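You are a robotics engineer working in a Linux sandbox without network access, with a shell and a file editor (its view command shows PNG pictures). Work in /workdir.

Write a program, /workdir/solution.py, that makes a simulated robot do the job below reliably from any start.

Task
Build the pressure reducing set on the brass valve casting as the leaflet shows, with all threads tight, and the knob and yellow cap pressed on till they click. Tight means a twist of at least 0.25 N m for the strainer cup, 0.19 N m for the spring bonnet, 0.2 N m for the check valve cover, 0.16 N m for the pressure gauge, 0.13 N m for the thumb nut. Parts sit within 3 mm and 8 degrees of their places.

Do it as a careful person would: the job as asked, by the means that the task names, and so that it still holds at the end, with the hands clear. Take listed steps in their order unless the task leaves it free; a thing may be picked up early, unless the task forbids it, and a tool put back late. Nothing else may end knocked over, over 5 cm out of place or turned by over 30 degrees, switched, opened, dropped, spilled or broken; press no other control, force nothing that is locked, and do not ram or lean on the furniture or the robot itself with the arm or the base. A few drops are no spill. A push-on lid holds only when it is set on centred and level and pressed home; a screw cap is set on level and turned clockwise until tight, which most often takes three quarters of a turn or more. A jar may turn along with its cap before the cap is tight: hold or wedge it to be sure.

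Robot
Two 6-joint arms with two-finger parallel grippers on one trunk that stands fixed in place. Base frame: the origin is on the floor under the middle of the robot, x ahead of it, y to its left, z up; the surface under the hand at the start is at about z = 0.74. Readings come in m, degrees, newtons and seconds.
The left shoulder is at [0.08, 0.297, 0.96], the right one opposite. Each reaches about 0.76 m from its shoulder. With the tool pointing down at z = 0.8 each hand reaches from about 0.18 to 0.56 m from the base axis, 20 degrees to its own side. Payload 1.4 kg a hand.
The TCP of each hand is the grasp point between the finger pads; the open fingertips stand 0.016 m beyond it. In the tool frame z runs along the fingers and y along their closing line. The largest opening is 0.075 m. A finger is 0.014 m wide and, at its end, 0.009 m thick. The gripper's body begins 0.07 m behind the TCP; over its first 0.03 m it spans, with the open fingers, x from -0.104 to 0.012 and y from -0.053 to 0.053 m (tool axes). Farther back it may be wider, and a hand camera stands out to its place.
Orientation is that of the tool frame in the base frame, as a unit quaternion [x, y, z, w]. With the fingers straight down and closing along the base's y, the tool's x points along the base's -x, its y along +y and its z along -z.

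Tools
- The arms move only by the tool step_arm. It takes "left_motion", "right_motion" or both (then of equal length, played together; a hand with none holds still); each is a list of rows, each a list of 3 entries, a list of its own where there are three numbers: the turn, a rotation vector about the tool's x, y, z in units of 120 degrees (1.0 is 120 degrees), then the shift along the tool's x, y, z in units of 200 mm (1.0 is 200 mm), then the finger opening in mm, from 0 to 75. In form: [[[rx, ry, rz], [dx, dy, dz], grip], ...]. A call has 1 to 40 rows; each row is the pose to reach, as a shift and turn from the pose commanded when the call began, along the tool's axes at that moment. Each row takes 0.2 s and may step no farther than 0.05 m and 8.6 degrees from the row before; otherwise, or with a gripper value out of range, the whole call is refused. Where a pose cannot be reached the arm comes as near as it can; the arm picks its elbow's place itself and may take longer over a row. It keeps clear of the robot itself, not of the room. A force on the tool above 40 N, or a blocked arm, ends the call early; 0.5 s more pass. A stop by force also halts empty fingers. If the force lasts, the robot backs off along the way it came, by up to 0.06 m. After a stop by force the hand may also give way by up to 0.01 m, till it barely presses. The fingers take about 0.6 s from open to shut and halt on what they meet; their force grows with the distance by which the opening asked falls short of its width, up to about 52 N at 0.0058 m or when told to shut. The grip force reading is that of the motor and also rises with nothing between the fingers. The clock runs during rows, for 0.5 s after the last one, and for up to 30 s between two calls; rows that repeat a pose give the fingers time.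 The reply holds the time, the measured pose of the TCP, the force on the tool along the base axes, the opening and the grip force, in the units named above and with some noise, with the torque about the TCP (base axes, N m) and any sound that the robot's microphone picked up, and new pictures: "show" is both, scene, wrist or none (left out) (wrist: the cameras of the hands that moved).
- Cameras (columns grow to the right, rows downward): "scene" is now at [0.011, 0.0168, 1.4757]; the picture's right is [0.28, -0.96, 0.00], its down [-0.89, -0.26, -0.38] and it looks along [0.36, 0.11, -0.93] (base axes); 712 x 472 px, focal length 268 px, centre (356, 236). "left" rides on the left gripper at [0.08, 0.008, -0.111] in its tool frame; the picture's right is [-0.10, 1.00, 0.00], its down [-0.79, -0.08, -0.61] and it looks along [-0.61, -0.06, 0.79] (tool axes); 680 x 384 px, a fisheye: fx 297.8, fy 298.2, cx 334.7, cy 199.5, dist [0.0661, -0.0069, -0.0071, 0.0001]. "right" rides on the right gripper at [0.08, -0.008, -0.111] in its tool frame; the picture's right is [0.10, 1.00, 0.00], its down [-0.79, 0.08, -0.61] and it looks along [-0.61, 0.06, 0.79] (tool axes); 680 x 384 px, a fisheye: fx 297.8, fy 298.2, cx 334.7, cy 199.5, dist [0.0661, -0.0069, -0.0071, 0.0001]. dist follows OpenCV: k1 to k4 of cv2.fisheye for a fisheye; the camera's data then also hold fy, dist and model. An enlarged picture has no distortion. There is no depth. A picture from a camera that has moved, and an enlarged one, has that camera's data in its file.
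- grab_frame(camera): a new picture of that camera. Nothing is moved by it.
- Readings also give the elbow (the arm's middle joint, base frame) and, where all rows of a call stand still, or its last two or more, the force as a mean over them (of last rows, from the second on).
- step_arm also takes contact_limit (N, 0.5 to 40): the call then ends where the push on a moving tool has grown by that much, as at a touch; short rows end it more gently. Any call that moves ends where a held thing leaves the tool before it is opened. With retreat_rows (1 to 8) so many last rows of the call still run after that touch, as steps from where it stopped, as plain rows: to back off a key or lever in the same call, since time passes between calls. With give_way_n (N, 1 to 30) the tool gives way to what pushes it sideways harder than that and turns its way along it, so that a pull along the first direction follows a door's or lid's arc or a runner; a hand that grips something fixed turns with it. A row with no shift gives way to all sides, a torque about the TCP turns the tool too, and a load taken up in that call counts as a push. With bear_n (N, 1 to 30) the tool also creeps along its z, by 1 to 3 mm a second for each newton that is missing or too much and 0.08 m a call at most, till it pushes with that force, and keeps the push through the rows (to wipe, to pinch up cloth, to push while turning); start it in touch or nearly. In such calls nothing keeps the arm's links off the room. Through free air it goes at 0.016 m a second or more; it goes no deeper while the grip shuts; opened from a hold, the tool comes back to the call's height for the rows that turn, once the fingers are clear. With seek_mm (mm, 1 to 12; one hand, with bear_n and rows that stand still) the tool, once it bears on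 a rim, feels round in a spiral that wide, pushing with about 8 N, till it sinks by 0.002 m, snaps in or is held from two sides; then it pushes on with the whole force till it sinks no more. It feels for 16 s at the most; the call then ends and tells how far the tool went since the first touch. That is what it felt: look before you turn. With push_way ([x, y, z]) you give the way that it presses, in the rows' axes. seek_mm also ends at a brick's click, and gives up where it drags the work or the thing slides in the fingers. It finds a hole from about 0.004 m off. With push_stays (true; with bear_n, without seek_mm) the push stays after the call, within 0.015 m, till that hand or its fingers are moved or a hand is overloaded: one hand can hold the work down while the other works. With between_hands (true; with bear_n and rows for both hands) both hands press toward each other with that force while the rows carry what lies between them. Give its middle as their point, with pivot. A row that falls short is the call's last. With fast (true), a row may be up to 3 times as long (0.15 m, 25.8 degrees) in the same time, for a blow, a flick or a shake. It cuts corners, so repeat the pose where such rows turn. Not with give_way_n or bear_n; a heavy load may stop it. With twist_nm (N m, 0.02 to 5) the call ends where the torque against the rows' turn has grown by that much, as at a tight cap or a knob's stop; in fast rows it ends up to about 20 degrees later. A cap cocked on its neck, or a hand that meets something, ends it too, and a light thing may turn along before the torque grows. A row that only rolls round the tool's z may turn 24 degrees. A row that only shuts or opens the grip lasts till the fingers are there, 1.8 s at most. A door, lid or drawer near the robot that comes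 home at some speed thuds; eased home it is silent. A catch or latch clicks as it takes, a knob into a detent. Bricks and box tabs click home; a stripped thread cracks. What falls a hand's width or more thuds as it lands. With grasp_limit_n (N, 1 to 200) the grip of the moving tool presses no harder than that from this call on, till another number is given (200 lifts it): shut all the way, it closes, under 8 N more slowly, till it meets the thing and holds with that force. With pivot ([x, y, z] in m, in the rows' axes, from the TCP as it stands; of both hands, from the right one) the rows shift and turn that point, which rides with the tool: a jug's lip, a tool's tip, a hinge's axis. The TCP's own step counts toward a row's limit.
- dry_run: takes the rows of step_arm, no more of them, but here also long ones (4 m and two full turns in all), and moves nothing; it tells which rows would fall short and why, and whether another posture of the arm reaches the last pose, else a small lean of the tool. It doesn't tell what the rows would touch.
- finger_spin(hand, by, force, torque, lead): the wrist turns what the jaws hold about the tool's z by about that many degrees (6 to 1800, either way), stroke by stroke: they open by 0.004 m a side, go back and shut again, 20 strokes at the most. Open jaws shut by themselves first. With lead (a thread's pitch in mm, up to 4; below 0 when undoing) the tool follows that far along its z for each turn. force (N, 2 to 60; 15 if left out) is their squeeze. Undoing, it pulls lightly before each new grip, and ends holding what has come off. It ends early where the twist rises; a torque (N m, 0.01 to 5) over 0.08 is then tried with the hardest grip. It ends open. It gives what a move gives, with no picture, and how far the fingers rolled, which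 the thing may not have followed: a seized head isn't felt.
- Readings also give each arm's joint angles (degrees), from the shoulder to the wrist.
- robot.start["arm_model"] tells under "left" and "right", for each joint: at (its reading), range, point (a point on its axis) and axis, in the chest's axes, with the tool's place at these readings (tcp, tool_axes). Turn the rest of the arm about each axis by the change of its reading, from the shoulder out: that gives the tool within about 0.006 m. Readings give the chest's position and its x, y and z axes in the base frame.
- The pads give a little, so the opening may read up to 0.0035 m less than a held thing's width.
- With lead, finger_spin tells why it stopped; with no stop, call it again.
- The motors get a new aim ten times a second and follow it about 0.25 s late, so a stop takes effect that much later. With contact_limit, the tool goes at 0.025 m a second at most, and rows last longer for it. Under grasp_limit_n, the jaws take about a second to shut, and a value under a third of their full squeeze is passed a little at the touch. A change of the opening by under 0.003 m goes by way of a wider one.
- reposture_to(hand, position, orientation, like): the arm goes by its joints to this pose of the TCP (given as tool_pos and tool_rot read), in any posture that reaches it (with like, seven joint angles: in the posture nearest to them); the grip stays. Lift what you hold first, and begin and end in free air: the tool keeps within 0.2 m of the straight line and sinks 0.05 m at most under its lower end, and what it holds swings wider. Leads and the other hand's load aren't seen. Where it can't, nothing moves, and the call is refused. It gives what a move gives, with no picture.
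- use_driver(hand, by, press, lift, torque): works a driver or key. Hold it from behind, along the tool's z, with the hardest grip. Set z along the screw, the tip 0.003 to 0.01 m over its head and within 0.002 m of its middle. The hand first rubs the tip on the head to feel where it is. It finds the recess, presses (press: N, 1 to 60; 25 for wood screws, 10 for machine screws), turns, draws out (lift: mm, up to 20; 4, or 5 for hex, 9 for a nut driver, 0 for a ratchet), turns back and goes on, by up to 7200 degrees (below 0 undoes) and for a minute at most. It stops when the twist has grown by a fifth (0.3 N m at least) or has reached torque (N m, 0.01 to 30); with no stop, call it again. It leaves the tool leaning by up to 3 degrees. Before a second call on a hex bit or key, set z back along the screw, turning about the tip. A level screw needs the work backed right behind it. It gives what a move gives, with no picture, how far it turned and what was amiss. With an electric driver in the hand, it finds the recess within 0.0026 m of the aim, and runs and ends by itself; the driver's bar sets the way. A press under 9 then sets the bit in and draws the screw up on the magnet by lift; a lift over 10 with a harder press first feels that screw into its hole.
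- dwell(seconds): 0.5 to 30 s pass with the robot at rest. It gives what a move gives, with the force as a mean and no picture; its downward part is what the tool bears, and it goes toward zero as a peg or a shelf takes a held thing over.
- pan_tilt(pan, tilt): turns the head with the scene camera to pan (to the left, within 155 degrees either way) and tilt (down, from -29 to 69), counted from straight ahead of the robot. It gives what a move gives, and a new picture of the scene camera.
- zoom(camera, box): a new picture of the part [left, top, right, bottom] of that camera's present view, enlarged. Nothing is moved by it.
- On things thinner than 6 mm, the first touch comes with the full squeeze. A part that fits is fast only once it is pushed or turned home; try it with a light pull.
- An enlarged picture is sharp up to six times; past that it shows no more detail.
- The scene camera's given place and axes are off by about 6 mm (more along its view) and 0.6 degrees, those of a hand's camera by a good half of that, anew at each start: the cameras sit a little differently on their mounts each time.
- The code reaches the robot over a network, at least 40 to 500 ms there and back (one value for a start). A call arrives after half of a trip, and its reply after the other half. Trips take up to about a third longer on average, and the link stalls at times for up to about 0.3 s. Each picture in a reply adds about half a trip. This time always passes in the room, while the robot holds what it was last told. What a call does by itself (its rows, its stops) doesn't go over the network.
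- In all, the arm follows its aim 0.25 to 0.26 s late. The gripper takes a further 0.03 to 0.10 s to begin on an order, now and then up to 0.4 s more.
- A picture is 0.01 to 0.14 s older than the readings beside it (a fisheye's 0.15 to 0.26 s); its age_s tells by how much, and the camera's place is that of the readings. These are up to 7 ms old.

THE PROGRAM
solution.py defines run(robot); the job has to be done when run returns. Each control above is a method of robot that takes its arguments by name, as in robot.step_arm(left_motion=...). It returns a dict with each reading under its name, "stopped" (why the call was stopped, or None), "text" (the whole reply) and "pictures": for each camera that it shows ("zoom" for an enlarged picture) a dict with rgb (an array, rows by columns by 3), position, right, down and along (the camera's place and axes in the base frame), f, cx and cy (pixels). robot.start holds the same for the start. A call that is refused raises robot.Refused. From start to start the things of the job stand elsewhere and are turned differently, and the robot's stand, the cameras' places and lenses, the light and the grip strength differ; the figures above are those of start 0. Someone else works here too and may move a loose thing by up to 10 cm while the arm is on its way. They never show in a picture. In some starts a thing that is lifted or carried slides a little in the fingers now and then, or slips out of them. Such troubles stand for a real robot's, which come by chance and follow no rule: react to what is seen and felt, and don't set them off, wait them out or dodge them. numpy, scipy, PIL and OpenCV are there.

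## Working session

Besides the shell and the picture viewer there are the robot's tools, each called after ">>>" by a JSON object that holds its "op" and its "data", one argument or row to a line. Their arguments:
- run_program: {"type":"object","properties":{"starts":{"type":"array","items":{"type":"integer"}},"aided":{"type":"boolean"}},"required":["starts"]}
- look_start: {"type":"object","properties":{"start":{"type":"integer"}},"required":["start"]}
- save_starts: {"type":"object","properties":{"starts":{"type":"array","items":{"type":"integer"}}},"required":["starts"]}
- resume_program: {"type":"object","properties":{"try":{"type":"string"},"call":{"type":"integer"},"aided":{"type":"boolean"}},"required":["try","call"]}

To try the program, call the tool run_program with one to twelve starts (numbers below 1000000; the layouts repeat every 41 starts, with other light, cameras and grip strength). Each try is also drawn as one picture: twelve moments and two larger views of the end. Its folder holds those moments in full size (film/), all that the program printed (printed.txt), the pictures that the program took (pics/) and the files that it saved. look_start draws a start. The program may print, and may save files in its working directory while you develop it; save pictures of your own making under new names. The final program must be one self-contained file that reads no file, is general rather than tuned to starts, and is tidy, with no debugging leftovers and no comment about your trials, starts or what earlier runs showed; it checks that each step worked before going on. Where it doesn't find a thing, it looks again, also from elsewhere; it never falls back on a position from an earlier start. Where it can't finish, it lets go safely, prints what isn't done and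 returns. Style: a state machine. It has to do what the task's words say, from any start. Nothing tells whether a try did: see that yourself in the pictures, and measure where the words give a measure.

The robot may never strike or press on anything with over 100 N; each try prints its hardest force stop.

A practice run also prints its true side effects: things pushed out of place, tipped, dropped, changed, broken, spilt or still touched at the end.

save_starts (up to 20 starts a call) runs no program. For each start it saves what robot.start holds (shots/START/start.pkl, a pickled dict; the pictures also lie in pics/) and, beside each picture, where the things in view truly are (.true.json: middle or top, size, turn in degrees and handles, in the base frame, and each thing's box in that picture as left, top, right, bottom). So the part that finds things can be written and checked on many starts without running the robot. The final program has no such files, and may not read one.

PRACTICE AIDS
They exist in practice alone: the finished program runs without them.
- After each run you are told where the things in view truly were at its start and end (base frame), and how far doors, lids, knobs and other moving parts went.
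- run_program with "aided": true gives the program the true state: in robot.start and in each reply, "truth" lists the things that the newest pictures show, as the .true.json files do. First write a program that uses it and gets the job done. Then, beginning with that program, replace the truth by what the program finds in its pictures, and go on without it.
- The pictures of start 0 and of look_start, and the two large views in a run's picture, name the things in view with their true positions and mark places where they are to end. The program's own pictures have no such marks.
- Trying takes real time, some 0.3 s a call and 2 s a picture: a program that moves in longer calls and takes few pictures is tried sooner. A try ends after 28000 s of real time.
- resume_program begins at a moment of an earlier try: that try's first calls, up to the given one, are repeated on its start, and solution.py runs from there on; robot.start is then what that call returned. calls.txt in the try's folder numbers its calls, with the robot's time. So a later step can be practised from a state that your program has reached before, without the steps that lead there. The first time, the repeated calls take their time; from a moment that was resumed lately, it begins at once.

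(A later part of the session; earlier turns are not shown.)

```bash
cd /workdir && python3 dev/show.py 035_start55 493 500 left | cut -c1-110; python3 dev/show.py 035_start57 685 692 left | cut -c1-110;  python3 dev/show.py 035_start62 1306 1313 left | cut -c1-110; python3 dev/show.py 035_start51 1027 1032 right | cut -c1-140; sed -n '/def creep/,/def approach/p;/def lead/,/def split/p;/def relax/,/def rest/p' src/c_arm.py | head -90
```

```text
494 repo    t 744.0 [463.9 152.3 801. ] F [2.1, -0.7, 0.6] T 0.04 w 35.8 0.0 roll -3.2  
495 repo    t 745.0 [463.  152.7 790. ] F [-2.6, 1.7, 2.0] T 0.01 w 35.8 0.1 roll -3.4  
496 repo    t 746.0 [461.8 153.2 787. ] F [-3.8, 1.1, 0.1] T 0.03 w 35.8 0.0 roll -3.4  
497 repo    t 747.1 [463.  152.6 786. ] F [4.0, -1.7, 0.8] T 0.04 w 35.8 0.1 roll -3.6  
498 repo    t 748.1 [462.5 153.7 786.5] F [7.1, -2.7, -0.7] T 0.01 w 35.8 0.0 roll -3.6  
499 repo    t 749.1 [461.6 153.2 788.2] F [-0.6, 0.5, -2.1] T -0.01 w 35.8 0.0 roll -3.4  
500 repo    t 750.2 [465.2 151.6 794.3] F [-2.0, 0.6, -1.3] T -0.02 w 35.8 0.0 roll -3.3  
685 repo    t 935.1 [474.1 344.6 839.2] F [3.5, 1.0, 1.0] T -0.06 w 65.2 0.1 roll 2.1  
686 step 5 65  t 936.9 [472.7 344.1 790.5] F [-0.2, 0.2, 1.1] T -0.03 w 65.2 0.1 roll 2.3  
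687 repo    t 937.9 [472.2 343.8 786.7] F [0.3, 0.9, 1.9] T -0.03 w 65.2 0.0 roll 2.3  
688 repo    t 938.9 [471.7 343.9 783.5] F [-0.8, -0.7, 2.6] T -0.01 w 65.2 0.1 roll 2.3  
689 repo    t 939.8 [473.  343.8 782.9] F [6.6, 0.3, -0.3] T 0.01 w 65.2 0.0 roll 2.2  
690 repo    t 940.8 [472.  344.2 781.9] F [5.0, 1.2, -0.9] T -0.01 w 65.2 0.1 roll 2.2  
691 repo    t 941.8 [469.  344.1 782.8] F [0.4, 0.6, -1.7] T 0.04 w 65.2 0.0 roll 2.2  
692 repo    t 942.7 [475.6 345.6 790.1] F [-1.9, -0.4, -1.1] T 0.01 w 65.2 0.0 roll 2.2  
1306 repo    t 1712.3 [625.5 334.3 813.5] F [-11.4, 1.1, -0.3] T -0.06 w 56.4 0.1 roll -115.6  
1307 step 3 57  t 1713.6 [623.5 337.4 783.6] F [0.8, 0.2, 0.8] T -0.03 w 56.4 0.1 roll -115.5  
1308 repo    t 1714.5 [626.3 338.  782.3] F [-12.2, -0.2, 1.0] T -0.02 w 56.4 0.1 roll -115.5  
1309 repo    t 1715.4 [624.5 338.7 777.6] F [3.7, 0.2, 1.3] T 0.02 w 56.4 0.1 roll -115.5  
1310 repo    t 1716.3 [624.4 338.6 776.7] F [1.2, -0.7, -0.3] T -0.05 w 56.4 0.1 roll -115.4  
1311 repo    t 1717.2 [624.  338.3 775.9] F [9.2, -0.8, -0.7] T -0.01 w 56.4 0.1 roll -115.5  
1312 repo    t 1718.1 [630.1 337.4 791. ] F [-9.9, 0.6, 0.6] T 0.01 w 56.4 0.1 roll -115.5  
1313 repo    t 1719.0 [629.6 337.3 790.8] F [-0.8, 0.1, 0.4] T -0.01 w 56.4 0.1 roll -115.5  
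1027 repo    t 1491.6 [261.3 -33.3 804.1] F [2.2, 3.6, -0.3] T -0.08 w 49.1 0.1 roll 24.6  
1028 step 3 49  t 1493.1 [260.2 -32.9 780.9] F [-1.1, 0.0, 2.2] T -0.01 w 49.1 0.1 roll 24.7  
1029 step 1 49  t 1494.5 [260.4 -33.2 779.6] F [0.7, 0.4, 2.1] T -0.01 w 49.1 0.2 roll 24.7  
1030 step 1 49  t 1496.0 [260.4 -33.3 779.5] F [0.1, 0.7, 0.2] T -0.02 w 49.1 0.0 roll 24.7  
1031 step 1 49  t 1497.5 [260.2 -33.6 779.3] F [-0.7, 0.3, 0.9] T -0.04 w 49.1 0.1 roll 24.7  
1032 step 1 49  t 1498.9 [260.1 -33.7 779.3] F [0.1, 0.2, 1.1] T -0.01 w 49.1 0.1 roll 24.7  
    def relax(self):
        """Takes the load off the joints."""
        self.aim_at(self.q)
        self.aim = self.q if self.aim is None else self.aim

    def aim_at(self, aim):
        """Gives the motors an aim near by, whatever their aim was before."""
        p, R, _ = forward(self.hand, aim)
        try:
            reply = self.read(self.robot.reposture_to(
                hand=self.hand, position=p.tolist(), orientation=to_quaternion(R).tolist(),
                like=self.reply[f"{self.hand}_joint angles"]))
        except self.robot.Refused:
            return self.send(self.split([aim], 0.046, 8.2 * DEG)[:40])
        self.aim = None if reply["stopped"] else aim
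        return reply

    def rest(self):
    def lead(self, path):
        """Aims that lead a joint path by the friction, so that the joints follow it."""
        aims, last = [], self.q
        lag = np.zeros(6) if self.aim is None else np.clip(self.aim - self.q, -2 * FRICTION_LAG, 2 * FRICTION_LAG)
        softness = (0.25 + 0.9 * np.exp(-norm(path[-1] - self.q) / (1.5 * DEG))) * DEG
        for q in path:
            step = q - last
            lag = lag + (WEIGHT_LAG + np.sign(step) * FRICTION_LAG - lag) * (1 - np.exp(-np.abs(step) / softness))
            aims.append(np.clip(q + lag, JOINT_LOW, JOINT_HIGH))
            last = q
        return aims

    def split(self, aims, shift, turn):
    def creep(self, q):
        """A short and exact step."""
        return self.aim_at(self.lead([q])[-1])

    def approach(self, p, R, within):
```

```bash
cd /workdir && grep -n -i -E "trial|earlier|debug|todo:|start [0-9]|truth|open\(|pickle|import " solution.py | cut -c1-140; grep -n "#" solution.py | grep -v -- "# ----" | cut -c1-150; sed -n 1,22p solution.py; rm -rf tmp/src_036; cp -r src tmp/src_036; cp solution.py tmp/solution_036.py
```

```text
2:import heapq
3:import itertools
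4:import re
5:from functools import cached_property, lru_cache, partial
7:import cv2
8:import numpy as np
1883:        trials = [(*self.slide(self.rested(shape, R, pixel), reach, max(1.5, reach / 6)), R) for R in turns]
1885:        for _, where, R in sorted(trials, key=lambda trial: -trial[0]):
2996:        if not self.todo:
1622:# Each material's colours as (share, three mean hues, their spreads) in hundredths; wood's are relative to its grain.
2691:    YIELD = 3.6 * MM  # how much lower a part may read than it is, while the arm bears on it
"""Builds the pressure reducing set on the brass valve casting."""
import heapq
import itertools
import re
from functools import cached_property, lru_cache, partial

import cv2
import numpy as np

cv2.setNumThreads(1)

MM = 0.001
DEG = np.pi / 180
AHEAD, UP = np.eye(3)[::2]
TABLE_Z = 0.74
DOWN = np.diag([-1.0, 1.0, -1.0])


class Trouble(Exception):
    """A step did not work out; the state machine decides what comes next."""
```

>>> {"op": "run_program", "data": {
  "starts": [64,65,66,67,68,69,111,206,125,96]
}}

```text
start 64: the program ran to its end; ended at 2050 s after 1558 calls; force stops 0; side effects: none; picture: runs/036_start64/film.png
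truly, at the start (base frame, m): valve casting middle [0.436, -0.314, 0.773], turned 134.0 degrees; strainer mesh middle [0.552, 0.27, 0.794], turned -90.0 degrees; cup seal middle [0.414, 0.27, 0.766], turned -90.0 degrees; reducer cartridge middle [0.627, 0.333, 0.757], turned 67.0 degrees; diaphragm middle [0.414, 0.2, 0.771], turned -90.0 degrees; slip ring middle [0.285, 0.035, 0.745], turned -141.0 degrees; coil spring middle [0.519, -0.074, 0.76], turned -76.0 degrees; spring plate middle [0.363, -0.008, 0.763], turned -15.0 degrees; check valve middle [0.625, 0.171, 0.758], turned -24.0 degrees; fibre washer middle [0.414, 0.06, 0.766], turned -90.0 degrees; stop lever middle [0.35, 0.174, 0.766], turned -90.0 degrees; strainer cup middle [0.491, 0.235, 0.785], turned 76.0 degrees; spring bonnet middle [0.289, 0.281, 0.782], turned -160.0 degrees; setting knob middle [0.525, 0.107, 0.763], turned -172.0 degrees; check valve cover middle [0.437, -0.109, 0.753], turned 119.0 degrees; test point cap middle [0.347, -0.115, 0.748], turned 106.0 degrees
truly, at the end (base frame, m): valve casting middle [0.436, -0.299, 0.773], turned 136.0 degrees; strainer mesh middle [0.479, -0.339, 0.807], turned -120.0 degrees; fibre washer middle [0.396, -0.261, 0.791], turned 74.0 degrees; stop lever middle [0.535, -0.395, 0.794], turned 134.0 degrees; strainer cup middle [0.478, -0.339, 0.816], turned 140.0 degrees; spring bonnet middle [0.435, -0.298, 0.83], turned 114.0 degrees; setting knob middle [0.435, -0.298, 0.864], turned 24.0 degrees; check valve cover middle [0.396, -0.26, 0.806], turned -163.0 degrees; test point cap middle [0.373, -0.238, 0.793], turned -159.0 degrees; pressure gauge middle [0.349, -0.214, 0.8], turned 139.0 degrees; thumb nut middle [0.519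, -0.378, 0.803], turned -161.0 degrees; clip pack middle [0.412, 0.49, 0.749], turned -86.0 degrees; olive pack middle [0.522, 0.49, 0.749], turned -86.0 degrees; reducer kit board middle [0.452, 0.13, 0.754], turned -90.0 degrees; brown site box right inner wall middle [0.404, 0.599, 0.741], turned to 0.0 degrees (shut 90.0, open 0.0); brown site box right wall top middle [0.404, 0.628, 0.741], turned to 0.0 degrees (shut 90.0, open 0.0)
truly, parts that move: brown site box right inner wall turns from 90 (shut) to 0 (open) degrees: 0 at the start, 0 to 0 on the way, 0 at the end; brown site box right wall top turns from 90 (shut) to 0 (open) degrees: 0 at the start, 0 to 0 on the way, 0 at the end
The set is built.

start 65: the program ran to its end; ended at 2079 s after 1547 calls; force stops 0; side effects: none; picture: runs/036_start65/film.png
truly, at the start (base frame, m): valve casting middle [0.406, -0.18, 0.773], turned -89.0 degrees; strainer mesh middle [0.502, 0.37, 0.794], turned -90.0 degrees; cup seal middle [0.364, 0.37, 0.766], turned -90.0 degrees; reducer cartridge middle [0.5, 0.158, 0.771], turned 122.0 degrees; diaphragm middle [0.364, 0.3, 0.771], turned -90.0 degrees; slip ring middle [0.521, -0.015, 0.745], turned -166.0 degrees; coil spring middle [0.251, 0.353, 0.76], turned -146.0 degrees; spring plate middle [0.51, 0.26, 0.763], turned 177.0 degrees; check valve middle [0.238, 0.092, 0.758], turned 36.0 degrees; fibre washer middle [0.364, 0.16, 0.766], turned -90.0 degrees; stop lever middle [0.3, 0.274, 0.766], turned -90.0 degrees; strainer cup middle [0.591, 0.285, 0.771], turned 129.0 degrees; spring bonnet middle [0.506, 0.437, 0.777], turned 131.0 degrees; setting knob middle [0.515, 0.327, 0.763], turned -89.0 degrees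; check valve cover middle [0.51, -0.142, 0.753], turned -30.0 degrees; test point cap middle [0.305, -0.1, 0.748], turned -76.0 degrees
truly, at the end (base frame, m): valve casting middle [0.395, -0.183, 0.773], turned -81.0 degrees; strainer mesh middle [0.386, -0.125, 0.807], turned -158.0 degrees; cup seal middle [0.386, -0.125, 0.784], turned 143.0 degrees; fibre washer middle [0.403, -0.238, 0.791], turned 140.0 degrees; stop lever middle [0.375, -0.047, 0.794], turned -83.0 degrees; strainer cup middle [0.386, -0.125, 0.816], turned -177.0 degrees; spring bonnet middle [0.395, -0.184, 0.83], turned 83.0 degrees; setting knob middle [0.395, -0.184, 0.864], turned -121.0 degrees; check valve cover middle [0.404, -0.238, 0.806], turned 176.0 degrees; test point cap middle [0.409, -0.269, 0.793], turned 110.0 degrees; pressure gauge middle [0.414, -0.303, 0.8], turned 140.0 degrees; thumb nut middle [0.377, -0.07, 0.803], turned -86.0 degrees; reducer kit board middle [0.402, 0.23, 0.754], turned -90.0 degrees; clip pack middle [0.362, 0.59, 0.749], turned -86.0 degrees; olive pack middle [0.472, 0.59, 0.749], turned -86.0 degrees; brown site box right inner wall middle [0.354, 0.699, 0.741], turned to 0.0 degrees (shut 90.0, open 0.0)
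truly, parts that move: brown site box right inner wall turns from 90 (shut) to 0 (open) degrees: 0 at the start, 0 to 0 on the way, 0 at the end
Setback in fetch: the left arm cannot reach there
The set is built.

start 66: the program ran to its end; ended at 2756 s after 1978 calls; force stops 0; side effects: none; picture: runs/036_start66/film.png
truly, at the start (base frame, m): valve casting middle [0.447, -0.144, 0.773], turned 106.0 degrees; strainer mesh middle [0.552, 0.37, 0.794], turned -90.0 degrees; cup seal middle [0.414, 0.37, 0.766], turned -90.0 degrees; reducer cartridge middle [0.575, 0.074, 0.771], turned 89.0 degrees; diaphragm middle [0.414, 0.3, 0.771], turned -90.0 degrees; slip ring middle [0.506, 0.274, 0.759], turned 131.0 degrees; coil spring middle [0.346, 0.361, 0.774], turned 165.0 degrees; spring plate middle [0.634, 0.396, 0.749], turned -34.0 degrees; check valve middle [0.332, 0.013, 0.758], turned 69.0 degrees; fibre washer middle [0.414, 0.16, 0.766], turned -90.0 degrees; stop lever middle [0.35, 0.274, 0.766], turned -90.0 degrees; strainer cup middle [0.557, 0.2, 0.785], turned 117.0 degrees; spring bonnet middle [0.5, 0.464, 0.777], turned -10.0 degrees; setting knob middle [0.486, 0.116, 0.763], turned -27.0 degrees; check valve cover middle [0.289, 0.271, 0.753], turned -162.0 degrees; test point cap middle [0.302, 0.168, 0.748], turned 90.0 degrees
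truly, at the end (base frame, m): valve casting middle [0.502, -0.199, 0.773], turned 44.0 degrees; strainer mesh middle [0.46, -0.239, 0.807], turned -153.0 degrees; cup seal middle [0.46, -0.24, 0.784], turned 12.0 degrees; check valve middle [0.542, -0.16, 0.795], turned -151.0 degrees; fibre washer middle [0.541, -0.16, 0.791], turned -95.0 degrees; stop lever middle [0.35, 0.274, 0.766], turned -90.0 degrees; strainer cup middle [0.46, -0.239, 0.816], turned 78.0 degrees; spring bonnet middle [0.503, -0.198, 0.83], turned 10.0 degrees; setting knob middle [0.503, -0.198, 0.864], turned -17.0 degrees; check valve cover middle [0.542, -0.16, 0.806], turned -174.0 degrees; test point cap middle [0.318, -0.182, 0.748], turned -48.0 degrees; pressure gauge middle [0.336, 0.068, 0.775], turned 147.0 degrees; thumb nut middle [0.417, 0.42, 0.747], turned 118.0 degrees; reducer kit board middle [0.452, 0.23, 0.754], turned -90.0 degrees; clip pack middle [0.412, 0.59, 0.749], turned -86.0 degrees; olive pack middle [0.522, 0.59, 0.749], turned -86.0 degrees
truly, parts that move: brown site box right front ear turns from 90 (shut) to 0 (open) degrees: -0 at the start, -0 to -0 on the way, -0 at the end; brown site box right inner wall turns from 90 (shut) to 0 (open) degrees: 0 at the start, 0 to 0 on the way, 0 at the end
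Setback in check: the casting is not where it was seen
Setback in fit: there is no room to fit the test point cap
Setback in fit: there is no room to fit the test point cap
Setback in fit: there is no room to fit the test point cap
Setback in fit: there is no room to fit the test point cap
Setback in fit: there is no room to fit the test point cap
Setback in fit: there is no room to fit the test point cap
Setback in fit: there is no room to fit the test point cap
Setback in fit: there is no room to fit the test point cap
Not done: test point cap, pressure gauge, stop lever, thumb nut

start 67: the program ran to its end; ended at 1923 s after 1481 calls; force stops 0; side effects: none; picture: runs/036_start67/film.png
truly, at the start (base frame, m): valve casting middle [0.367, -0.276, 0.773], turned -94.0 degrees; strainer mesh middle [0.502, 0.27, 0.794], turned -90.0 degrees; cup seal middle [0.364, 0.27, 0.766], turned -90.0 degrees; reducer cartridge middle [0.319, 0.353, 0.757], turned -149.0 degrees; diaphragm middle [0.364, 0.2, 0.771], turned -90.0 degrees; slip ring middle [0.27, 0.025, 0.759], turned 28.0 degrees; coil spring middle [0.523, 0.359, 0.76], turned -165.0 degrees; spring plate middle [0.274, 0.238, 0.763], turned 148.0 degrees; check valve middle [0.49, -0.215, 0.758], turned -97.0 degrees; fibre washer middle [0.364, 0.06, 0.766], turned -90.0 degrees; stop lever middle [0.3, 0.174, 0.766], turned -90.0 degrees; strainer cup middle [0.351, -0.003, 0.785], turned -74.0 degrees; spring bonnet middle [0.497, 0.161, 0.791], turned 83.0 degrees; setting knob middle [0.231, 0.081, 0.749], turned -12.0 degrees; check valve cover middle [0.246, 0.169, 0.753], turned -144.0 degrees; test point cap middle [0.454, -0.183, 0.748], turned 20.0 degrees
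truly, at the end (base frame, m): valve casting middle [0.363, -0.274, 0.773], turned -96.0 degrees; strainer mesh middle [0.369, -0.216, 0.807], turned -175.0 degrees; cup seal middle [0.369, -0.216, 0.784], turned 180.0 degrees; fibre washer middle [0.356, -0.329, 0.791], turned 81.0 degrees; stop lever middle [0.38, -0.137, 0.794], turned -99.0 degrees; strainer cup middle [0.37, -0.216, 0.816], turned -109.0 degrees; spring bonnet middle [0.363, -0.276, 0.83], turned 39.0 degrees; setting knob middle [0.363, -0.276, 0.864], turned -28.0 degrees; check valve cover middle [0.357, -0.329, 0.806], turned 143.0 degrees; test point cap middle [0.353, -0.361, 0.793], turned -81.0 degrees; pressure gauge middle [0.35, -0.395, 0.8], turned 49.0 degrees; thumb nut middle [0.376, -0.16, 0.803], turned 36.0 degrees; clip pack middle [0.362, 0.49, 0.749], turned -86.0 degrees; olive pack middle [0.472, 0.49, 0.749], turned -86.0 degrees; brown site box right inner wall middle [0.354, 0.599, 0.741], turned to 0.0 degrees (shut 90.0, open 0.0); reducer kit board middle [0.402, 0.13, 0.754], turned -90.0 degrees
truly, parts that move: brown site box right inner wall turns from 90 (shut) to 0 (open) degrees: 0 at the start, 0 to 0 on the way, 0 at the end
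The set is built.

start 68: the program ran to its end; ended at 1920 s after 1564 calls; force stops 0; side effects: none; picture: runs/036_start68/film.png
truly, at the start (base frame, m): valve casting middle [0.349, -0.289, 0.773], turned -92.0 degrees; strainer mesh middle [0.502, 0.27, 0.794], turned -90.0 degrees; cup seal middle [0.364, 0.27, 0.766], turned -90.0 degrees; reducer cartridge middle [0.588, 0.298, 0.757], turned -30.0 degrees; diaphragm middle [0.364, 0.2, 0.771], turned -90.0 degrees; slip ring middle [0.496, 0.325, 0.745], turned 92.0 degrees; coil spring middle [0.341, 0.331, 0.76], turned -157.0 degrees; spring plate middle [0.315, -0.082, 0.749], turned 57.0 degrees; check valve middle [0.32, -0.013, 0.772], turned -101.0 degrees; fibre washer middle [0.364, 0.06, 0.766], turned -90.0 degrees; stop lever middle [0.3, 0.174, 0.766], turned -90.0 degrees; strainer cup middle [0.428, 0.044, 0.785], turned 168.0 degrees; spring bonnet middle [0.51, -0.083, 0.777], turned 146.0 degrees; setting knob middle [0.51, 0.019, 0.763], turned -62.0 degrees; check valve cover middle [0.446, 0.121, 0.767], turned -29.0 degrees; test point cap middle [0.391, -0.064, 0.748], turned 78.0 degrees
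truly, at the end (base frame, m): valve casting middle [0.347, -0.288, 0.773], turned -94.0 degrees; strainer mesh middle [0.35, -0.23, 0.807], turned -165.0 degrees; cup seal middle [0.351, -0.231, 0.784], turned -142.0 degrees; stop lever middle [0.357, -0.151, 0.794], turned -97.0 degrees; strainer cup middle [0.351, -0.23, 0.816], turned -121.0 degrees; spring bonnet middle [0.347, -0.29, 0.83], turned -90.0 degrees; setting knob middle [0.347, -0.29, 0.864], turned 109.0 degrees; check valve cover middle [0.343, -0.344, 0.806], turned -178.0 degrees; test point cap middle [0.341, -0.376, 0.793], turned -98.0 degrees; pressure gauge middle [0.339, -0.41, 0.8], turned -2.0 degrees; thumb nut middle [0.355, -0.174, 0.803], turned 64.0 degrees; clip pack middle [0.362, 0.49, 0.749], turned -86.0 degrees; olive pack middle [0.472, 0.49, 0.749], turned -86.0 degrees; brown site box right inner wall middle [0.354, 0.599, 0.741], turned to 0.0 degrees (shut 90.0, open 0.0); reducer kit board middle [0.402, 0.13, 0.754], turned -90.0 degrees; brown site box right wall top middle [0.354, 0.628, 0.741], turned to 0.0 degrees (shut 90.0, open 0.0)
truly, parts that move: brown site box right front ear turns from 90 (shut) to 0 (open) degrees: -0 at the start, -0 to -0 on the way, -0 at the end; brown site box front wall turns from 90 (shut) to 0 (open) degrees: 0 at the start, 0 to 0 on the way, 0 at the end; brown site box right inner wall turns from 90 (shut) to 0 (open) degrees: 0 at the start, 0 to 0 on the way, 0 at the end; brown site box right wall top turns from 90 (shut) to 0 (open) degrees: 0 at the start, 0 to 0 on the way, 0 at the end; brown site box right outer wall turns from 90 (shut) to 0 (open) degrees: 0 at the start, 0 to 0 on the way, 0 at the end
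Setback in fetch: the left arm fell short
The set is built.

start 69: the program ran to its end; ended at 2985 s after 1941 calls; force stops 0; side effects: none; picture: runs/036_start69/film.png
truly, at the start (base frame, m): valve casting middle [0.406, -0.25, 0.773], turned -131.0 degrees; strainer mesh middle [0.502, 0.32, 0.794], turned -90.0 degrees; cup seal middle [0.364, 0.32, 0.766], turned -90.0 degrees; reducer cartridge middle [0.526, 0.073, 0.771], turned -144.0 degrees; diaphragm middle [0.364, 0.25, 0.771], turned -90.0 degrees; slip ring middle [0.429, 0.345, 0.759], turned -164.0 degrees; coil spring middle [0.555, 0.006, 0.753], turned -118.0 degrees; spring plate middle [0.531, 0.246, 0.763], turned -28.0 degrees; check valve middle [0.59, 0.346, 0.758], turned 109.0 degrees; fibre washer middle [0.364, 0.11, 0.766], turned -90.0 degrees; stop lever middle [0.3, 0.224, 0.766], turned -90.0 degrees; strainer cup middle [0.38, 0.413, 0.771], turned 8.0 degrees; spring bonnet middle [0.305, -0.02, 0.777], turned 91.0 degrees; setting knob middle [0.463, 0.12, 0.763], turned -146.0 degrees; check valve cover middle [0.472, -0.054, 0.753], turned -128.0 degrees; test point cap middle [0.483, 0.205, 0.762], turned -20.0 degrees
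truly, at the end (base frame, m): valve casting middle [0.398, -0.236, 0.773], turned -136.0 degrees; strainer mesh middle [0.44, -0.196, 0.807], turned 142.0 degrees; cup seal middle [0.44, -0.195, 0.784], turned -104.0 degrees; fibre washer middle [0.358, -0.275, 0.791], turned -120.0 degrees; stop lever middle [0.498, -0.141, 0.794], turned -139.0 degrees; strainer cup middle [0.44, -0.195, 0.816], turned -81.0 degrees; spring bonnet middle [0.397, -0.237, 0.83], turned 60.0 degrees; setting knob middle [0.397, -0.237, 0.864], turned 145.0 degrees; check valve cover middle [0.358, -0.275, 0.806], turned 162.0 degrees; test point cap middle [0.335, -0.297, 0.793], turned 130.0 degrees; pressure gauge middle [0.311, -0.321, 0.8], turned 178.0 degrees; thumb nut middle [0.48, -0.156, 0.803], turned -54.0 degrees; clip pack middle [0.362, 0.54, 0.749], turned -86.0 degrees; reducer kit board middle [0.402, 0.18, 0.754], turned -90.0 degrees; olive pack middle [0.472, 0.54, 0.749], turned -86.0 degrees; brown site box right inner wall middle [0.354, 0.649, 0.741], turned to 0.0 degrees (shut 90.0, open 0.0)
truly, parts that move: brown site box right front ear turns from 90 (shut) to 0 (open) degrees: -0 at the start, -0 to -0 on the way, -0 at the end; brown site box right inner wall turns from 90 (shut) to 0 (open) degrees: 0 at the start, 0 to 0 on the way, 0 at the end; brown site box right wall top turns from 90 (shut) to 0 (open) degrees: 0 at the start, 0 to 0 on the way, 0 at the end; brown site box right outer wall turns from 90 (shut) to 0 (open) degrees: 0 at the start, 0 to 0 on the way, 0 at the end
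Setback in fetch: the coil spring is not where it was seen
Setback in find: the coil spring was not found
Setback in fetch: the pressure gauge slipped out of the fingers
The set is built.

start 111: the program ran to its end; ended at 2388 s after 1877 calls; force stops 0; side effects: none; picture: runs/036_start111/film.png
truly, at the start (base frame, m): valve casting middle [0.552, -0.345, 0.773], turned -5.0 degrees; strainer mesh middle [0.602, 0.27, 0.794], turned -90.0 degrees; cup seal middle [0.464, 0.27, 0.766], turned -90.0 degrees; reducer cartridge middle [0.536, 0.165, 0.771], turned -174.0 degrees; diaphragm middle [0.464, 0.2, 0.771], turned -90.0 degrees; slip ring middle [0.594, 0.14, 0.759], turned -161.0 degrees; coil spring middle [0.591, 0.342, 0.76], turned 45.0 degrees; spring plate middle [0.511, 0.068, 0.763], turned 156.0 degrees; check valve middle [0.391, -0.201, 0.758], turned 131.0 degrees; fibre washer middle [0.464, 0.06, 0.766], turned -90.0 degrees; stop lever middle [0.4, 0.174, 0.766], turned -90.0 degrees; strainer cup middle [0.338, 0.189, 0.771], turned 180.0 degrees; spring bonnet middle [0.684, 0.224, 0.777], turned -10.0 degrees; setting knob middle [0.679, 0.297, 0.749], turned 24.0 degrees; check valve cover middle [0.447, -0.188, 0.753], turned 161.0 degrees; test point cap middle [0.595, -0.096, 0.748], turned 66.0 degrees
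truly, at the end (base frame, m): valve casting middle [0.427, -0.344, 0.773], turned -5.0 degrees; strainer mesh middle [0.368, -0.338, 0.807], turned -167.0 degrees; cup seal middle [0.368, -0.338, 0.784], turned 95.0 degrees; fibre washer middle [0.482, -0.349, 0.791], turned 124.0 degrees; stop lever middle [0.289, -0.331, 0.794], turned -8.0 degrees; strainer cup middle [0.368, -0.339, 0.816], turned 18.0 degrees; spring bonnet middle [0.428, -0.344, 0.83], turned -105.0 degrees; setting knob middle [0.428, -0.344, 0.864], turned -78.0 degrees; check valve cover middle [0.482, -0.349, 0.806], turned 169.0 degrees; test point cap middle [0.514, -0.352, 0.793], turned 38.0 degrees; pressure gauge middle [0.548, -0.355, 0.8], turned -52.0 degrees; thumb nut middle [0.313, -0.333, 0.803], turned -160.0 degrees; clip pack middle [0.462, 0.49, 0.749], turned -86.0 degrees; brown site box right inner wall middle [0.454, 0.599, 0.741], turned to 0.0 degrees (shut 90.0, open 0.0); olive pack middle [0.572, 0.49, 0.749], turned -86.0 degrees; brown site box right front ear middle [0.372, 0.662, 0.741], turned to -0.0 degrees (shut 90.0, open 0.0)
truly, parts that move: brown site box right inner wall turns from 90 (shut) to 0 (open) degrees: 0 at the start, 0 to 0 on the way, 0 at the end; brown site box right front ear turns from 90 (shut) to 0 (open) degrees: -0 at the start, -0 to -0 on the way, -0 at the end
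The set is built.

start 206: the program ran to its end; ended at 2468 s after 1687 calls; force stops 0; side effects: none; picture: runs/036_start206/film.png
truly, at the start (base frame, m): valve casting middle [0.465, -0.198, 0.773], turned 86.0 degrees; strainer mesh middle [0.552, 0.32, 0.794], turned -90.0 degrees; cup seal middle [0.414, 0.32, 0.766], turned -90.0 degrees; reducer cartridge middle [0.48, 0.389, 0.757], turned 52.0 degrees; diaphragm middle [0.414, 0.25, 0.771], turned -90.0 degrees; slip ring middle [0.372, 0.4, 0.745], turned -157.0 degrees; coil spring middle [0.339, 0.325, 0.774], turned -102.0 degrees; spring plate middle [0.363, 0.013, 0.763], turned -54.0 degrees; check valve middle [0.387, 0.182, 0.772], turned -28.0 degrees; fibre washer middle [0.414, 0.11, 0.766], turned -90.0 degrees; stop lever middle [0.35, 0.224, 0.766], turned -90.0 degrees; strainer cup middle [0.541, 0.098, 0.785], turned 9.0 degrees; spring bonnet middle [0.58, 0.261, 0.791], turned 46.0 degrees; setting knob middle [0.538, 0.394, 0.749], turned 76.0 degrees; check valve cover middle [0.352, -0.162, 0.753], turned 94.0 degrees; test point cap middle [0.3, 0.236, 0.748], turned 105.0 degrees
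truly, at the end (base frame, m): valve casting middle [0.479, -0.314, 0.773], turned -18.0 degrees; strainer mesh middle [0.423, -0.295, 0.807], turned -24.0 degrees; cup seal middle [0.424, -0.296, 0.784], turned 82.0 degrees; fibre washer middle [0.531, -0.331, 0.791], turned -76.0 degrees; stop lever middle [0.35, 0.224, 0.766], turned -90.0 degrees; strainer cup middle [0.423, -0.296, 0.816], turned 83.0 degrees; spring bonnet middle [0.48, -0.314, 0.83], turned -87.0 degrees; setting knob middle [0.48, -0.314, 0.864], turned 71.0 degrees; check valve cover middle [0.532, -0.331, 0.806], turned 79.0 degrees; test point cap middle [0.299, -0.036, 0.748], turned 110.0 degrees; pressure gauge middle [0.354, -0.077, 0.761], turned 126.0 degrees; thumb nut middle [0.655, -0.319, 0.747], turned -159.0 degrees; clip pack middle [0.412, 0.54, 0.749], turned -86.0 degrees; reducer kit board middle [0.452, 0.18, 0.754], turned -90.0 degrees; olive pack middle [0.522, 0.54, 0.749], turned -86.0 degrees; brown site box right inner wall middle [0.404, 0.649, 0.741], turned to 0.0 degrees (shut 90.0, open 0.0)
truly, parts that move: brown site box right front ear turns from 90 (shut) to 0 (open) degrees: -0 at the start, -0 to -0 on the way, -0 at the end; brown site box right inner wall turns from 90 (shut) to 0 (open) degrees: 0 at the start, 0 to 0 on the way, 0 at the end; brown site box right wall top turns from 90 (shut) to 0 (open) degrees: 0 at the start, 0 to 0 on the way, 0 at the end
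Setback in check: the casting is not where it was seen
Setback in clear_away: no way was found to take the thumb nut as it lay
Setback in check: the fibre washer is not seen to be in its place
Setback in fit: there is no room to fit the test point cap
Setback in fit: there is no room to fit the test point cap
Setback in fit: there is no room to fit the test point cap
Setback in fit: there is no room to fit the test point cap
Setback in fit: there is no room to fit the test point cap
Setback in fit: there is no room to fit the test point cap
Setback in fit: there is no room to fit the test point cap
Setback in fit: there is no room to fit the test point cap
Not done: test point cap, pressure gauge, stop lever, thumb nut

start 125: the program ran to its end; ended at 1133 s after 868 calls; force stops 0; side effects: none; picture: runs/036_start125/film.png
truly, at the start (base frame, m): valve casting middle [0.342, -0.32, 0.773], turned -90.0 degrees; strainer mesh middle [0.452, 0.22, 0.794], turned -90.0 degrees; cup seal middle [0.314, 0.22, 0.766], turned -90.0 degrees; reducer cartridge middle [0.357, 0.156, 0.771], turned 92.0 degrees; diaphragm middle [0.314, 0.15, 0.771], turned -90.0 degrees; slip ring middle [0.413, -0.079, 0.759], turned -107.0 degrees; coil spring middle [0.468, -0.195, 0.76], turned 34.0 degrees; spring plate middle [0.194, 0.18, 0.749], turned -71.0 degrees; check valve middle [0.402, -0.199, 0.758], turned -178.0 degrees; fibre washer middle [0.314, 0.01, 0.766], turned -90.0 degrees; stop lever middle [0.25, 0.124, 0.766], turned -90.0 degrees; strainer cup middle [0.517, 0.186, 0.771], turned -40.0 degrees; spring bonnet middle [0.399, 0.094, 0.791], turned -109.0 degrees; setting knob middle [0.245, -0.148, 0.749], turned -142.0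 degrees; check valve cover middle [0.223, -0.268, 0.753], turned 47.0 degrees; test point cap middle [0.279, -0.221, 0.748], turned 123.0 degrees
truly, at the end (base frame, m): valve casting middle [0.335, -0.312, 0.773], turned -100.0 degrees; strainer mesh middle [0.345, -0.255, 0.807], turned 180.0 degrees; cup seal middle [0.345, -0.255, 0.784], turned -76.0 degrees; slip ring middle [0.335, -0.314, 0.803], turned 173.0 degrees; coil spring middle [0.335, -0.314, 0.817], turned -49.0 degrees; spring plate middle [0.194, 0.18, 0.749], turned -71.0 degrees; check valve middle [0.437, -0.338, 0.758], turned 175.0 degrees; fibre washer middle [0.314, 0.01, 0.766], turned -90.0 degrees; stop lever middle [0.25, 0.124, 0.766], turned -90.0 degrees; strainer cup middle [0.345, -0.255, 0.816], turned 153.0 degrees; spring bonnet middle [0.399, 0.094, 0.791], turned -109.0 degrees; setting knob middle [0.245, -0.148, 0.749], turned -142.0 degrees; check valve cover middle [0.223, -0.268, 0.753], turned 47.0 degrees; test point cap middle [0.279, -0.221, 0.748], turned 123.0 degrees; pressure gauge middle [0.221, 0.033, 0.775], turned 149.0 degrees; thumb nut middle [0.406, -0.019, 0.761], turned -79.0 degrees
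Setback in fetch: the spring plate is not where it was seen
Setback in fetch: the spring plate is not where it was seen
Setback in fetch: the spring plate is not where it was seen
Setback in fetch: the spring plate is not where it was seen
Setback in fetch: the spring plate is not where it was seen
Setback in fetch: the spring plate is not where it was seen
Setback in fetch: the spring plate is not where it was seen
Setback in fetch: the spring plate is not where it was seen
Not done: spring plate, spring bonnet, setting knob, fibre washer, check valve, check valve cover, test point cap, pressure gauge, stop lever, thumb nut

start 96: the program ran to its end; ended at 2610 s after 1758 calls; force stops 0; side effects: none; picture: runs/036_start96/film.png
truly, at the start (base frame, m): valve casting middle [0.406, -0.318, 0.773], turned 88.0 degrees; strainer mesh middle [0.602, 0.22, 0.794], turned -90.0 degrees; cup seal middle [0.464, 0.22, 0.766], turned -90.0 degrees; reducer cartridge middle [0.474, 0.091, 0.771], turned 71.0 degrees; diaphragm middle [0.464, 0.15, 0.771], turned -90.0 degrees; slip ring middle [0.579, -0.13, 0.745], turned 26.0 degrees; coil spring middle [0.504, -0.209, 0.76], turned 148.0 degrees; spring plate middle [0.389, -0.003, 0.763], turned -55.0 degrees; check valve middle [0.408, 0.184, 0.772], turned -4.0 degrees; fibre washer middle [0.464, 0.01, 0.766], turned -90.0 degrees; stop lever middle [0.4, 0.124, 0.766], turned -90.0 degrees; strainer cup middle [0.583, 0.048, 0.785], turned 104.0 degrees; spring bonnet middle [0.545, 0.286, 0.777], turned 19.0 degrees; setting knob middle [0.48, 0.278, 0.749], turned 82.0 degrees; check valve cover middle [0.492, -0.16, 0.755], turned -41.0 degrees; test point cap middle [0.688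, 0.126, 0.748], turned -161.0 degrees
truly, at the end (base frame, m): valve casting middle [0.436, -0.353, 0.773], turned 55.0 degrees; strainer mesh middle [0.402, -0.401, 0.807], turned -107.0 degrees; fibre washer middle [0.468, -0.308, 0.791], turned -172.0 degrees; stop lever middle [0.355, -0.465, 0.794], turned 51.0 degrees; strainer cup middle [0.402, -0.401, 0.816], turned -24.0 degrees; spring bonnet middle [0.437, -0.352, 0.83], turned -165.0 degrees; setting knob middle [0.437, -0.352, 0.864], turned 176.0 degrees; check valve cover middle [0.468, -0.308, 0.806], turned -78.0 degrees; test point cap middle [0.487, -0.282, 0.793], turned -125.0 degrees; pressure gauge middle [0.506, -0.254, 0.8], turned -27.0 degrees; thumb nut middle [0.369, -0.446, 0.803], turned 72.0 degrees; clip pack middle [0.462, 0.44, 0.749], turned -86.0 degrees; brown site box right inner wall middle [0.454, 0.549, 0.741], turned to 0.0 degrees (shut 90.0, open 0.0); brown site box right front ear middle [0.373, 0.612, 0.741], turned to -0.0 degrees (shut 90.0, open 0.0); brown site box right wall top middle [0.454, 0.578, 0.741], turned to 0.0 degrees (shut 90.0, open 0.0); olive pack middle [0.572, 0.44, 0.749], turned -86.0 degrees
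truly, parts that move: brown site box right front ear turns from 90 (shut) to 0 (open) degrees: -0 at the start, -0 to -0 on the way, -0 at the end; brown site box front wall turns from 90 (shut) to 0 (open) degrees: 0 at the start, 0 to 0 on the way, 0 at the end; brown site box right outer wall turns from 90 (shut) to 0 (open) degrees: 0 at the start, 0 to 0 on the way, 0 at the end; brown site box right wall top turns from 90 (shut) to 0 (open) degrees: 0 at the start, 0 to 0 on the way, 0 at the end; brown site box right inner wall turns from 90 (shut) to 0 (open) degrees: 0 at the start, 0 to 0 on the way, 0 at the end
Setback in check: the casting is not where it was seen
Setback in fit: the thumb nut slipped out of the fingers
The set is built.
```

```bash
cd /workdir && wc -l src/* solution.py && cat src/m_job.py
```

```text
   257 src/a_geom.py
   208 src/b_bench.py
   328 src/c_arm.py
   254 src/d_shapes.py
   151 src/e_kit.py
    44 src/f_hand.py
   284 src/g_plan.py
    87 src/h_rig.py
   362 src/i_find.py
   303 src/j_scene.py
   404 src/k_hands.py
   270 src/l_fit.py
   171 src/m_job.py
  3123 solution.py
  6246 total


# ---------------------------------------------------------------- the job

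class Job:
    """The state machine: each state does one step and gives the state that follows."""

    SETBACKS, HANDLINGS = 7, 14

    def __init__(self, robot):
        self.robot, self.rig = robot, Rig(robot)
        self.scene = self.hands = self.fitting = None
        self.todo, self.uncalibrated = list(KINDS.values()), list(SIDE)
        self.setbacks, self.handlings, self.slides, self.cleared = 0, 0, 0, []

    def run(self):
        state = self.set_up
        while state:
            try:
                state = state()
            except (Trouble, self.robot.Refused) as trouble:
                state = self.after(state, trouble)
        print("Not done: " + ", ".join(kind.name for kind in self.todo) if self.todo else "The set is built.")

    def after(self, state, trouble):
        print(f"Setback in {state.__name__}: {trouble}")
        self.setbacks += 1
        if state == self.finish or self.setbacks > self.SETBACKS + 2:
            return None
        return self.finish if self.setbacks > self.SETBACKS else self.set_up if state == self.set_up else self.recover

    def set_up(self):
        views = self.rig.head_views()
        self.scene = Scene(self.rig)
        self.hands = Handling(self.rig, self.scene)
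        self.scene.survey(*views)
        while self.uncalibrated:
            self.rig.calibrate(self.uncalibrated[0])
            del self.uncalibrated[0]
        self.hands.search()
        return self.choose

    def choose(self):
        if not self.todo:
            return self.finish
        if not self.scene.fitted and self.slides < 3 and self.scene.casting_shift() is not None:
            return self.place_casting
        if self.todo[0].name in self.scene.fitted:
            return self.revisit
        if self.endangered():
            return self.clear_away
        return self.fetch if self.todo[0].name in self.scene.loose else self.find

    def place_casting(self):
        """Clears the casting's way and slides it; a part that cannot be cleared is pushed along."""
        scene, shift = self.scene, self.scene.casting_shift()
        scene.reserved = [Solid(CASTING, scene.casting.p + shift * share, scene.casting.R) for share in (0.4, 0.7, 1)]
        blocking = scene.in_the_way(shift)
        if blocking and self.setbacks < 3:
            self.count_handling()
            self.hands.transfer(KINDS[blocking[0]])
            return self.choose
        scene.reserved, self.slides, self.setbacks, self.handlings = [], self.slides + 1, 0, 0
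        self.hands.slide_casting(shift)
        self.hands.survey()
        return self.choose

    def endangered(self):
        """The parts for later that the casting could pen in, as it turns a little under the work."""
        return [name for name in self.scene.in_the_way(np.zeros(3), 0.025)
                if self.cleared.count(name) < 2 and name != self.todo[0].name]

    def clear_away(self):
        name = self.endangered()[0]
        self.cleared.append(name)
        self.hands.transfer(KINDS[name])
        return self.choose

    def find(self):
        self.hands.survey()
        self.hands.search()
        if self.todo[0] in self.scene.missing():
            raise Trouble(f"the {self.todo[0].name} was not found")
        return self.choose

    def count_handling(self):
        self.handlings += 1
        if self.handlings > self.HANDLINGS + 3 * self.setbacks:
            raise Trouble(f"the {self.todo[0].name} was handled often, to no avail")

    def fetch(self):
        kind = self.todo[0]
        self.count_handling()
        if not kind.round and not self.scene.side_known:
            self.hands.look_from_aside(kind, self.hands.right)
            self.scene.side_known = True
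        grasp = self.hands.final_grasp(kind)
        if grasp:
            return self.fit if self.hands.pick(kind, grasp) else self.choose
        self.hands.transfer(kind)
        return self.choose

    def fit(self):
        self.fitting = Fitting(self.hands, self.todo[0])
        self.fitting.run()
        return self.check

    def check(self):
        if not self.fitting.is_done(self.fitting.inspect()):
            raise Trouble(f"the {self.todo[0].name} is not seen to be in its place")
        return self.advance

    def revisit(self):
        """Looks at a part that may have been left at its port, and deals with what is found.

        One that is not seen there is first sought on the bench, and then felt for at the port.
        """
        self.count_handling()
        fitting, kind = self.fitting, self.todo[0]
        part = fitting.inspect_again()
        if fitting.is_done(part):
            return self.advance
        fitting.sought = not (part or fitting.sought)
        if fitting.sought:
            self.scene.fitted.remove(kind.name)
            fitting.engaged = False
            return self.find
        fitting.retake(part or fitting.site.part(kind.start))
        return self.check

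    def advance(self):
        del self.todo[0]
        self.hands.spurned.clear()
        self.scene.ruled_out.clear()
        self.scene.used.clear()
        self.fitting, self.setbacks, self.handlings = None, 0, 0
        return self.choose

    def make_safe(self):
        """Leaves both hands empty and raised."""
        hands, fitting = self.hands, self.fitting
        if hands.lost():
            hands.held = None
        if hands.held and fitting and fitting.engaged:
            fitting.let_go()
        for arm in self.rig.arms.values():
            if arm.pose[0][2] < 0.92:
                arm.relax()
                if not hands.holds(arm) and arm.grip < arm.width:
                    arm.stay(grip=arm.width + 8)
                hands.rise(arm, 0.93 - arm.pose[0][2])
        if hands.held:
            self.fitting = None
            hands.put_down()

    def recover(self):
        """Gets clear; a part that left the fingers over its port is looked for there first."""
        self.make_safe()
        if self.fitting and self.fitting.arrived and self.fitting.kind in self.scene.missing():
            self.scene.fitted.append(self.fitting.kind.name)
        return self.find

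    def finish(self):
        if self.hands and self.scene.casting:
            self.make_safe()
            for hand in SIDE:
                self.hands.retire(hand)


def run(robot):
    Job(robot).run()
```

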